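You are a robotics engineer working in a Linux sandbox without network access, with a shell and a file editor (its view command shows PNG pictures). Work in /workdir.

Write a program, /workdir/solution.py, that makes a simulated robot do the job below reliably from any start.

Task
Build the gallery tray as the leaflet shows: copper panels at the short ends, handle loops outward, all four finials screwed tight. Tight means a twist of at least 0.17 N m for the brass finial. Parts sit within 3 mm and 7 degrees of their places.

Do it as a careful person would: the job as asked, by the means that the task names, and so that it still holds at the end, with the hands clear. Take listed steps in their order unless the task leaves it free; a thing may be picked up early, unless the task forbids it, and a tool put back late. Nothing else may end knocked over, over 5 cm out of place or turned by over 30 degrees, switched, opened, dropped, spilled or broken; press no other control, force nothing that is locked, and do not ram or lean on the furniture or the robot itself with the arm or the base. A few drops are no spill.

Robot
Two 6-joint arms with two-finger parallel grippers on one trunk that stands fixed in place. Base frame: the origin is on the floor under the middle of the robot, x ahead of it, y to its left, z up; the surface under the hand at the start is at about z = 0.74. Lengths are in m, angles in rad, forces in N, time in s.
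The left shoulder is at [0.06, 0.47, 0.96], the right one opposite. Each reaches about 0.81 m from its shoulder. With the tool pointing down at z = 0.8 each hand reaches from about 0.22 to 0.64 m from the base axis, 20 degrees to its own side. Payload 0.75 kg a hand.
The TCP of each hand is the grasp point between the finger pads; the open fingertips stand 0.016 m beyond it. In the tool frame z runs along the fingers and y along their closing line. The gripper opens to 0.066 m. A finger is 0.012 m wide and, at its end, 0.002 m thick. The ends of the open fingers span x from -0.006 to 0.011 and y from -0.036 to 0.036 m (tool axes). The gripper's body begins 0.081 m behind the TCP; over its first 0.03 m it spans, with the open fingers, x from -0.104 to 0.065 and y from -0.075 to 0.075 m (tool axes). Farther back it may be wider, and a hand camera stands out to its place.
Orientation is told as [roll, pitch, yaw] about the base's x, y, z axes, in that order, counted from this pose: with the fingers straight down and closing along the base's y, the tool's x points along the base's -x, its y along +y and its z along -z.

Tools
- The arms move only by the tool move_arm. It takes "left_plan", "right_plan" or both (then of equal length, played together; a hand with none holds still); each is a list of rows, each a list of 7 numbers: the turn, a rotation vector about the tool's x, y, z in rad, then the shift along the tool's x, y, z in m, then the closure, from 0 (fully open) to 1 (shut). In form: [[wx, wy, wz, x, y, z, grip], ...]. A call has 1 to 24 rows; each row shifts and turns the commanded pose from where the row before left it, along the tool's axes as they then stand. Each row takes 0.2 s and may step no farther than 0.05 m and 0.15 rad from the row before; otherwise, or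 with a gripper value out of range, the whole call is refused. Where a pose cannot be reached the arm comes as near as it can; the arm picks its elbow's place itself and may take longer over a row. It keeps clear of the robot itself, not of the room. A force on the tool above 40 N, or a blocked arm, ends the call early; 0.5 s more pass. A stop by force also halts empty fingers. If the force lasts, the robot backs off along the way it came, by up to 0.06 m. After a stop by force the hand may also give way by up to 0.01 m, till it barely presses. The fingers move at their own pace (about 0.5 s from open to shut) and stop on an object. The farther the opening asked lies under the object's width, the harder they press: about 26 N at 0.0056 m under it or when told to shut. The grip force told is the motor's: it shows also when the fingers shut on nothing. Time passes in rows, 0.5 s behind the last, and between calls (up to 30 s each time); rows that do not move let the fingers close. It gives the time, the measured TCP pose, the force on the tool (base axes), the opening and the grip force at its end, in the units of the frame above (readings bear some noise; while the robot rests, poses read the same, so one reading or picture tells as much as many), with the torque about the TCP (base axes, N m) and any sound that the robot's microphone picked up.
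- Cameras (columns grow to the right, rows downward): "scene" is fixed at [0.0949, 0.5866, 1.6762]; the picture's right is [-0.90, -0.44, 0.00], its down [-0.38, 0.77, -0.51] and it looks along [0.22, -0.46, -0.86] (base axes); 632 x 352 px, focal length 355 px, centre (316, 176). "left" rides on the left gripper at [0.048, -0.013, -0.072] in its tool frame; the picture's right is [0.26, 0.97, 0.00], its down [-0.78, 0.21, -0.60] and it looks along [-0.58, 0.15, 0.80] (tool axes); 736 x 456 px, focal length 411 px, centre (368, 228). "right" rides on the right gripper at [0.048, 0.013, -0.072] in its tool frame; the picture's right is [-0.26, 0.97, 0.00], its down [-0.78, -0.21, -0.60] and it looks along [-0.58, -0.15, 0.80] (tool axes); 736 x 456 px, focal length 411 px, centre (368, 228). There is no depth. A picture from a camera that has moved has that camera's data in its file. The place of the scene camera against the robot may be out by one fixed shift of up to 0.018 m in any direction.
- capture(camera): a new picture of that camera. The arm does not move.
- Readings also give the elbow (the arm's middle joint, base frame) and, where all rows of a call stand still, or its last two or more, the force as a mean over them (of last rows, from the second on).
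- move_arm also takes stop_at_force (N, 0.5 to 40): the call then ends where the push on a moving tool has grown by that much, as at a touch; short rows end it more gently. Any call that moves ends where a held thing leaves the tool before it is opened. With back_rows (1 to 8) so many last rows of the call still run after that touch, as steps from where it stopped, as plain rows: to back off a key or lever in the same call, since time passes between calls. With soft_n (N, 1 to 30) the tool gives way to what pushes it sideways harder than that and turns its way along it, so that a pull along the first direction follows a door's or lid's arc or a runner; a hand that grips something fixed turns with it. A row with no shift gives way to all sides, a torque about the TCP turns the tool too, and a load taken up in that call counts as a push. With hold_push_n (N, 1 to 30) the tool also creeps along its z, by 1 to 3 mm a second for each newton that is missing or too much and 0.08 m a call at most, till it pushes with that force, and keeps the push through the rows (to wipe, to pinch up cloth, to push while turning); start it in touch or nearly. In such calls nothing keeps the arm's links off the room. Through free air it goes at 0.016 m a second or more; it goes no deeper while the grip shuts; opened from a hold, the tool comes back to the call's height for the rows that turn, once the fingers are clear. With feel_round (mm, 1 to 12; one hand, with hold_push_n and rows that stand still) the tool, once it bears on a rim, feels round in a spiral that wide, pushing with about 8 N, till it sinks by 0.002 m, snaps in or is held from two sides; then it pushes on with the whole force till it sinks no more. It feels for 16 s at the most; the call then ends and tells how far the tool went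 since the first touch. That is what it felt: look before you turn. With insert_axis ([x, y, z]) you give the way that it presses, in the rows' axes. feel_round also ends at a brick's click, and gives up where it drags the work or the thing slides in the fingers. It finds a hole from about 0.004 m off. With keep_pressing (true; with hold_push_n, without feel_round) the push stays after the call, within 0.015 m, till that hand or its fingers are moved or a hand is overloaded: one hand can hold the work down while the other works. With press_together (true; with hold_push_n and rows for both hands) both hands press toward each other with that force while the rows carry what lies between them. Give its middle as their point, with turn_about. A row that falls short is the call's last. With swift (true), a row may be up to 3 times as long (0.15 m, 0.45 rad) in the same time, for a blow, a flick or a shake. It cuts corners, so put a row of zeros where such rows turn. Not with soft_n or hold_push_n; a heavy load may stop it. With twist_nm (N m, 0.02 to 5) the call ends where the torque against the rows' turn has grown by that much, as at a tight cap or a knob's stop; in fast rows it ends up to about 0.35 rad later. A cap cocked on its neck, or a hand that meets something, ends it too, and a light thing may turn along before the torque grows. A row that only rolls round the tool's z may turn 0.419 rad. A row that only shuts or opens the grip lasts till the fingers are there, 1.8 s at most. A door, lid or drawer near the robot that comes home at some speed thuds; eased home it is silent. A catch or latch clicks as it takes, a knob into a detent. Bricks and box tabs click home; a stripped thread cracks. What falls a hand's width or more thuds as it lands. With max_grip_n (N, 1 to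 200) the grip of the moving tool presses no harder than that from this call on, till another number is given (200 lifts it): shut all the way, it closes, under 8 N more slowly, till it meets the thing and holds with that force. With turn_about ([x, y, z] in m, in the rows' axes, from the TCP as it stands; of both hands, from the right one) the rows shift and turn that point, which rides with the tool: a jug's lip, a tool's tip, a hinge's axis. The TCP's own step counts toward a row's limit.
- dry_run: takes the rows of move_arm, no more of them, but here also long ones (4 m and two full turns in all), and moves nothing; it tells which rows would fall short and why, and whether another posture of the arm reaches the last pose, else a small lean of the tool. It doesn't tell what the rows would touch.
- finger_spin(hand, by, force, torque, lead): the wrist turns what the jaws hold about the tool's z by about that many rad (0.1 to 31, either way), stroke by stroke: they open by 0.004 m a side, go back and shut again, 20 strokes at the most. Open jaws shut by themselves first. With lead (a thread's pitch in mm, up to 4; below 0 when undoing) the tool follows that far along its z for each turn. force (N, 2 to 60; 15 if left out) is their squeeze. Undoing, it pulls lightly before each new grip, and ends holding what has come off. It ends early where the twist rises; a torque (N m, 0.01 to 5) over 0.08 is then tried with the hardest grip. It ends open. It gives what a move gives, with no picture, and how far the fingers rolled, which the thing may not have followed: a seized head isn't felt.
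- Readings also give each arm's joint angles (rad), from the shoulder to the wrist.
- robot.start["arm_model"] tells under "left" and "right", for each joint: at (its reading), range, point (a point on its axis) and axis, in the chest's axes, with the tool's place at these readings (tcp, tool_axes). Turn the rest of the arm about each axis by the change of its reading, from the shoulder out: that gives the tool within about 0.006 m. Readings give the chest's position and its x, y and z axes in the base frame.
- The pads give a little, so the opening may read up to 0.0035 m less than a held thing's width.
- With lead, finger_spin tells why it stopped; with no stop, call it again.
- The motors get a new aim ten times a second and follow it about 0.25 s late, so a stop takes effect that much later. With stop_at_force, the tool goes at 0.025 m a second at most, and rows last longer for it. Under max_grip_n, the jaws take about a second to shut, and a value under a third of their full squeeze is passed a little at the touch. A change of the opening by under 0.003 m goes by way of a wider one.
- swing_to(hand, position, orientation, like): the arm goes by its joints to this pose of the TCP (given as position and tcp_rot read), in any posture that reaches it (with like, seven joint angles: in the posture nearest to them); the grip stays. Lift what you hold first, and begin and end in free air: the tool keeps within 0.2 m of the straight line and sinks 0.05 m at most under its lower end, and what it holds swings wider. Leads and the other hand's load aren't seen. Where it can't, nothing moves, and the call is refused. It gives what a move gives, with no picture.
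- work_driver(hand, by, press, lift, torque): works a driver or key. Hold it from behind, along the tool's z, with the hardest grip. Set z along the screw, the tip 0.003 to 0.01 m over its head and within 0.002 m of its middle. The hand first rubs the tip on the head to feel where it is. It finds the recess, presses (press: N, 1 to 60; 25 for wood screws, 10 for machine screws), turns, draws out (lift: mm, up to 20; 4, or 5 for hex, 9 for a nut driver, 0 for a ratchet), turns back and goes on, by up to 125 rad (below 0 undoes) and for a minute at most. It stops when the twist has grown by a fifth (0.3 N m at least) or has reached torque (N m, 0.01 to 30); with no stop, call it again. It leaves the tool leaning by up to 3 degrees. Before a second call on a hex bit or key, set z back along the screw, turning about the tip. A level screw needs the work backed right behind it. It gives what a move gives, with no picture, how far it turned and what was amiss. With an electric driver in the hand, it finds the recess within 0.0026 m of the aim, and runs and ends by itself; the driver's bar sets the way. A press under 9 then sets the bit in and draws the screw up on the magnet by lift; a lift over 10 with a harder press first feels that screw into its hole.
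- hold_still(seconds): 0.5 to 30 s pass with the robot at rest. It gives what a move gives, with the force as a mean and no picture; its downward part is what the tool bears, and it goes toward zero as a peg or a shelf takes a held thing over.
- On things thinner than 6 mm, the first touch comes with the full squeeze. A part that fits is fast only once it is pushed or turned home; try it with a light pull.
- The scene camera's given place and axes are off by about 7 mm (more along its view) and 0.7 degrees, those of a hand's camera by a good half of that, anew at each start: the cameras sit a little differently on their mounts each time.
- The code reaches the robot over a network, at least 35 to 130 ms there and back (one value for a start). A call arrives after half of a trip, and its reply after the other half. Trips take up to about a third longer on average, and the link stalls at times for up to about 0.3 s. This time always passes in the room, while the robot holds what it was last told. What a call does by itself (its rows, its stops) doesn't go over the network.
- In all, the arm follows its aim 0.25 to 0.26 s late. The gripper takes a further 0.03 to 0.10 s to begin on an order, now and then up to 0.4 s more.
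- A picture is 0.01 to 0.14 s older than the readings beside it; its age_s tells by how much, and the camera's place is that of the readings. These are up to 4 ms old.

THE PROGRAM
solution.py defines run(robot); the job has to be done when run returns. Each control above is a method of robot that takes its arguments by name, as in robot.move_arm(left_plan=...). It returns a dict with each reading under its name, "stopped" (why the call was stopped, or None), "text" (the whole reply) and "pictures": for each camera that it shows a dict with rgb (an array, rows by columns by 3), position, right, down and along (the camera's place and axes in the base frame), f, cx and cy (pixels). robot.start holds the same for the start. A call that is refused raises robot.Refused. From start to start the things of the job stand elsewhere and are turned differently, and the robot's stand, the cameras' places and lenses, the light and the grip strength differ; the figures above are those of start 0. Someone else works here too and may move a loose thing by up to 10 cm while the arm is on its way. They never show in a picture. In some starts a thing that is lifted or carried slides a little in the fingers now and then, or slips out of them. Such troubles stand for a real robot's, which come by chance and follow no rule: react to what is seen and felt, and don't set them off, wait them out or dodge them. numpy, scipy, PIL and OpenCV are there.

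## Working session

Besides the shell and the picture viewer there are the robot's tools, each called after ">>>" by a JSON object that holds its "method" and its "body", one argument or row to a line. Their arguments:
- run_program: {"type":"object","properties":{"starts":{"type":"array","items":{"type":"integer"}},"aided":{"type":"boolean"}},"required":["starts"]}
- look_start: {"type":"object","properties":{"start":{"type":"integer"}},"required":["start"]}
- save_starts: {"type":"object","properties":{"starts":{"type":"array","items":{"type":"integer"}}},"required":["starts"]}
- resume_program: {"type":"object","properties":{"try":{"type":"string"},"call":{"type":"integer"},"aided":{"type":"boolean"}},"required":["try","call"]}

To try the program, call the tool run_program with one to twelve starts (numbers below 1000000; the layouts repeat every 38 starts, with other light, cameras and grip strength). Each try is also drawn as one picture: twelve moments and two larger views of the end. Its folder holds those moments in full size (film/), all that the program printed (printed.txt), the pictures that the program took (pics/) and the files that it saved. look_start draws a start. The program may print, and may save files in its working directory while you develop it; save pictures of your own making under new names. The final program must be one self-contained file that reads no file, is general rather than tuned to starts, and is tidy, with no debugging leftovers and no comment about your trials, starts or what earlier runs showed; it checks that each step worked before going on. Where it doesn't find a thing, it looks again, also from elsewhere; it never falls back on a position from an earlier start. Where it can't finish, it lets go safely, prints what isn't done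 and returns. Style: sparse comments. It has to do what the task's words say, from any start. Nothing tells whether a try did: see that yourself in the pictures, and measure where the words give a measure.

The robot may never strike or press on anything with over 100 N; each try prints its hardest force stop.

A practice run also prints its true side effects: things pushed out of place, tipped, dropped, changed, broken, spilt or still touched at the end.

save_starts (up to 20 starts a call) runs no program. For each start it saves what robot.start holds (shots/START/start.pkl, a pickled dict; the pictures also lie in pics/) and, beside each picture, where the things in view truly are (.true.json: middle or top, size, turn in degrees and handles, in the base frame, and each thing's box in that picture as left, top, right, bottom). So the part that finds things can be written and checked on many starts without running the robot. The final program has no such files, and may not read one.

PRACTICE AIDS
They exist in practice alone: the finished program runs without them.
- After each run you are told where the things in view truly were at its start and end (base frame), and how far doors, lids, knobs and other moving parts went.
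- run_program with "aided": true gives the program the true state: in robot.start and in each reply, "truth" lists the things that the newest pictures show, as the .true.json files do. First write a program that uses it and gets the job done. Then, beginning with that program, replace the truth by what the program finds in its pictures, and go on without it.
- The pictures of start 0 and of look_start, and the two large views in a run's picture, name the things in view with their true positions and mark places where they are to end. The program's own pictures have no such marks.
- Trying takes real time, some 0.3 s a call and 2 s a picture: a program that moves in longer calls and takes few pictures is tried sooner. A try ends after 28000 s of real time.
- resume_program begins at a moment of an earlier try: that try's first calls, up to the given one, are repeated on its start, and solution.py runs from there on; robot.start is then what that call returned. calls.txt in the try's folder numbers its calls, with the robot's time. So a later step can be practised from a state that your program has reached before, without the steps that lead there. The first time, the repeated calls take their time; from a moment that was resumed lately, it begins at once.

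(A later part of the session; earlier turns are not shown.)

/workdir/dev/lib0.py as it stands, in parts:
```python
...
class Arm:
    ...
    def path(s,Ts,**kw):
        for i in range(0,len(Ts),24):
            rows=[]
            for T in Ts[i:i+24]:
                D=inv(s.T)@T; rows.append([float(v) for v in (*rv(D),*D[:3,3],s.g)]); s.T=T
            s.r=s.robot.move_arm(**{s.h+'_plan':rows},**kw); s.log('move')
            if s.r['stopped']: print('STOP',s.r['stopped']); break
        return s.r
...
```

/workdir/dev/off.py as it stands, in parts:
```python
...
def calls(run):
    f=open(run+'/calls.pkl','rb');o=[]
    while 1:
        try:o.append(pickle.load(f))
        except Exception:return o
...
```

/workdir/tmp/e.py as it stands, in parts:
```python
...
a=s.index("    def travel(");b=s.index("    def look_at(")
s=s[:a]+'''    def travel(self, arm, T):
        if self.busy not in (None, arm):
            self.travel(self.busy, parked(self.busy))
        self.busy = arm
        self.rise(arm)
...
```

View /workdir/tmp/a.png

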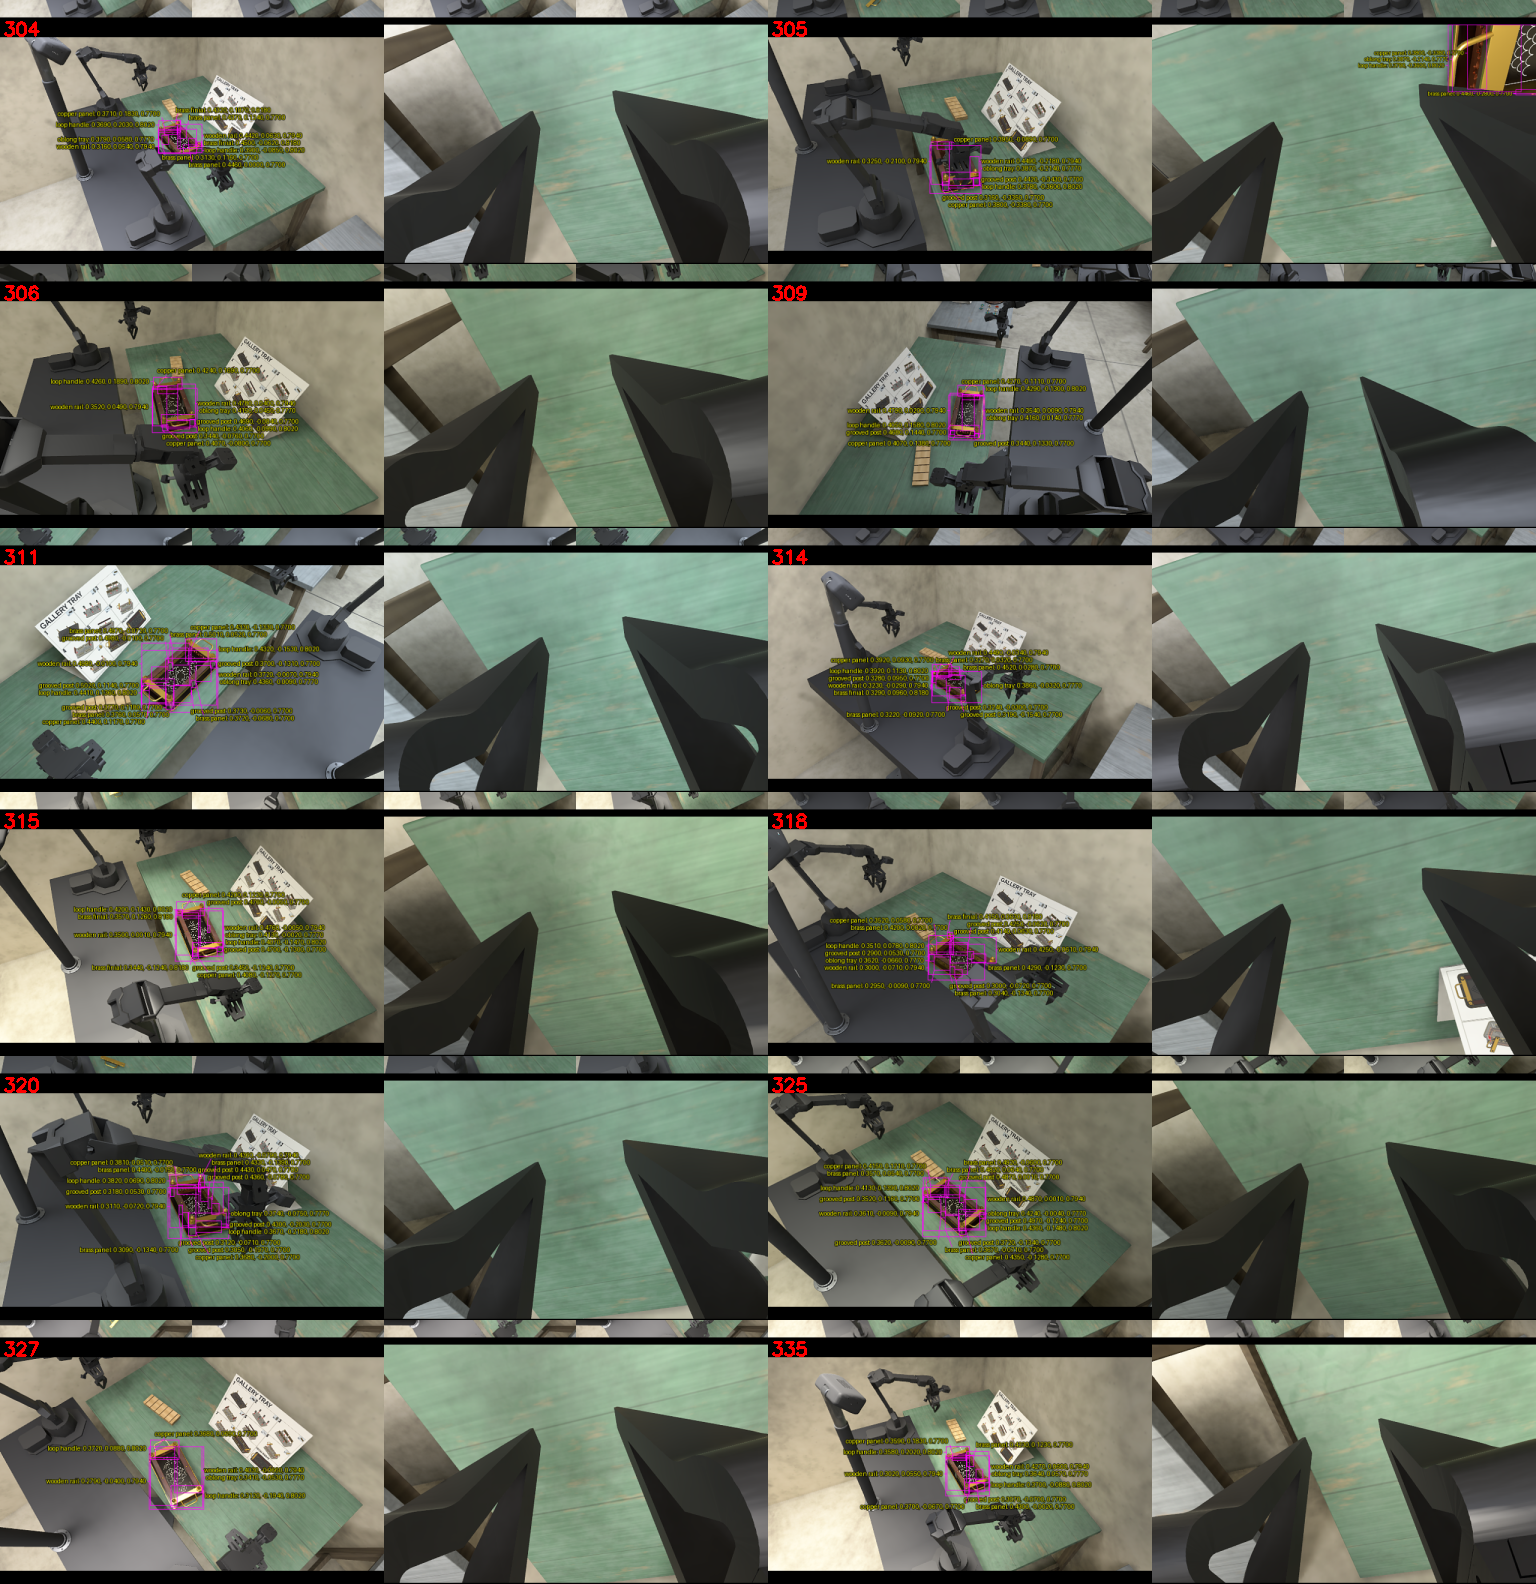

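```bash
cd /workdir && cat > tmp/inc2.py <<'EOF'
import sys,glob,cv2,os,numpy as np
rows=[]
for run,ks in eval(sys.argv[1]):
    F=sorted([g for g in glob.glob('runs/038_start%d/pics/*.png'%run) if int(os.path.basename(g).split('_')[0])],key=lambda g:int(os.path.basename(g).split('_')[0]))
    ims=[]
    for k in ks:
        im=cv2.resize(cv2.imread(F[k]),(294,182),interpolation=cv2.INTER_AREA);cv2.putText(im,'%d:%d %s'%(run,k,os.path.basename(F[k])[:-4]),(3,15),0,.45,(0,0,255),1);ims.append(im)
    rows.append(np.hstack(ims))
cv2.imwrite('tmp/a.png',np.vstack(rows))
EOF
python3 tmp/inc2.py "[(309,[133,134,135,137,139]),(309,[199,200,201,202,204]),(309,[208,209,210,211,214]),(311,[150,151,152,153,156]),(315,[141,142,143,144,147]),(335,[139,140,141,142,145])]"
```

```text
(no output)
```

View /workdir/tmp/a.png

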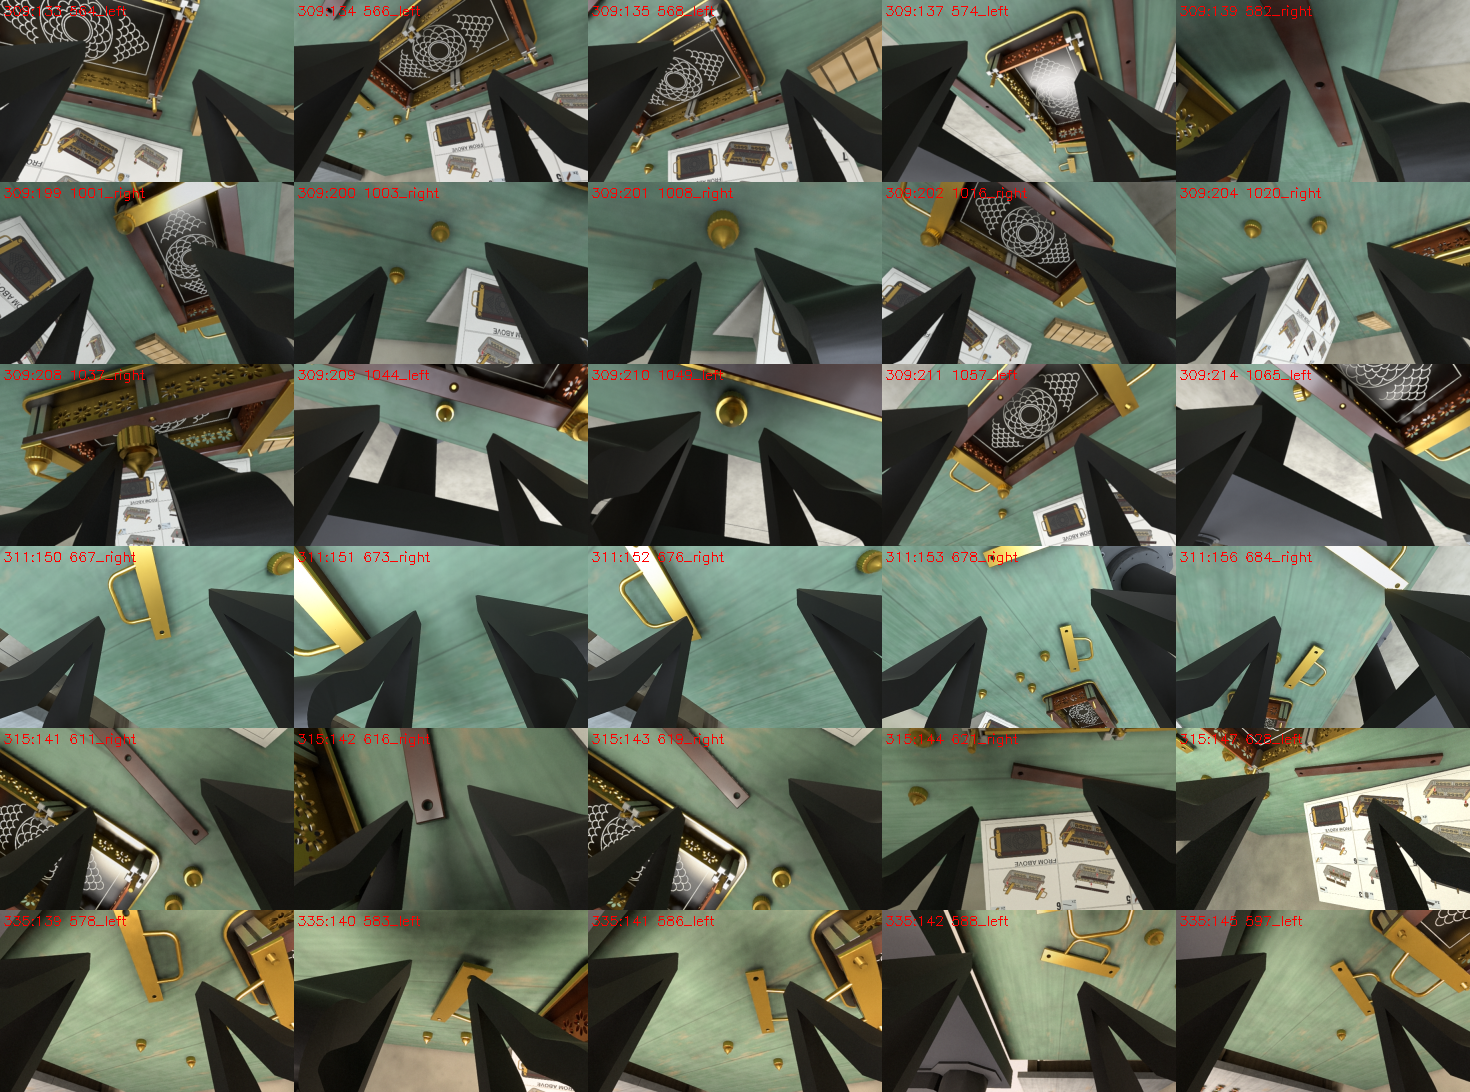

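```bash
cd /workdir && cat > tmp/inc3.py <<'EOF'
import glob,cv2,os,numpy as np
ims=[]
for run in sorted(glob.glob('runs/038*')):
    L=[l.split() for l in open(run+'/calls.txt') if l[0].isdigit()]
    C=[int(l[0]) for l in L if l[-1]=='capture']
    F=sorted([g for g in glob.glob(run+'/pics/*.png') if int(os.path.basename(g).split('_')[0])],key=lambda g:int(os.path.basename(g).split('_')[0]))
    ks=[k for k in range(len(F)-60,len(F)) if 'right' in F[k] and 'right' in F[k-1] and C[k]-C[k-1]>=9 and (k==len(F)-1 or C[k+1]-C[k]<=4)]
    im=cv2.resize(cv2.imread(F[ks[-1]]),(368,228),interpolation=cv2.INTER_AREA);cv2.putText(im,run[-3:],(3,15),0,.5,(0,0,255),1);ims.append(im)
cv2.imwrite('tmp/a.png',np.vstack([np.hstack(ims[i:i+4]) for i in range(0,12,4)]))
EOF
python3 tmp/inc3.py; cmp solution.py runs/038_start304/solution.py && echo same-as-run; head -24 solution.py; grep -niE "#.*(trial|start [0-9]|run [0-9]|debug|todo|earlier)" solution.py; grep -n "print(" solution.py
```

```text
same-as-run
"""Builds the gallery tray with two arms, guided by the hand cameras.

Poses are 4x4 matrices in the base frame. A part's frame has its origin in the middle of its underside,
x along its length and z up. The tray's frame lies in the middle of its upper face.
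"""
import itertools
import time
from collections import namedtuple
from contextlib import contextmanager, suppress
from copy import copy
from functools import cache, cached_property, lru_cache
from operator import itemgetter

import cv2
import numpy as np
from scipy.optimize import linear_sum_assignment
from scipy.spatial.transform import Rotation

cv2.setNumThreads(1)
PI = np.pi
DEG = PI / 180
inv = np.linalg.inv
norm = np.linalg.norm
first = itemgetter(0)
2346:        print(f"Stopped: {trouble}. Not done:", ", ".join(f"{n} x {shape.name}" for shape, n in left.items() if n))
```

View /workdir/tmp/a.png

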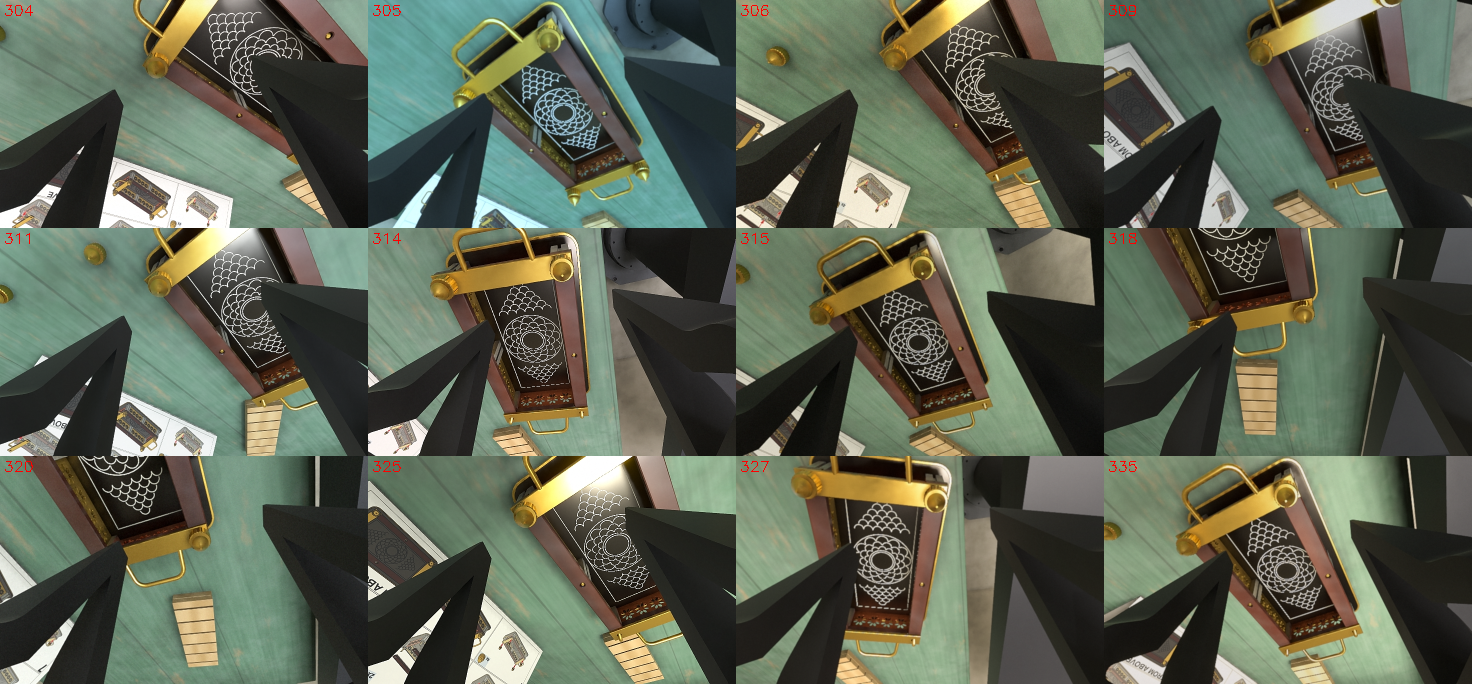

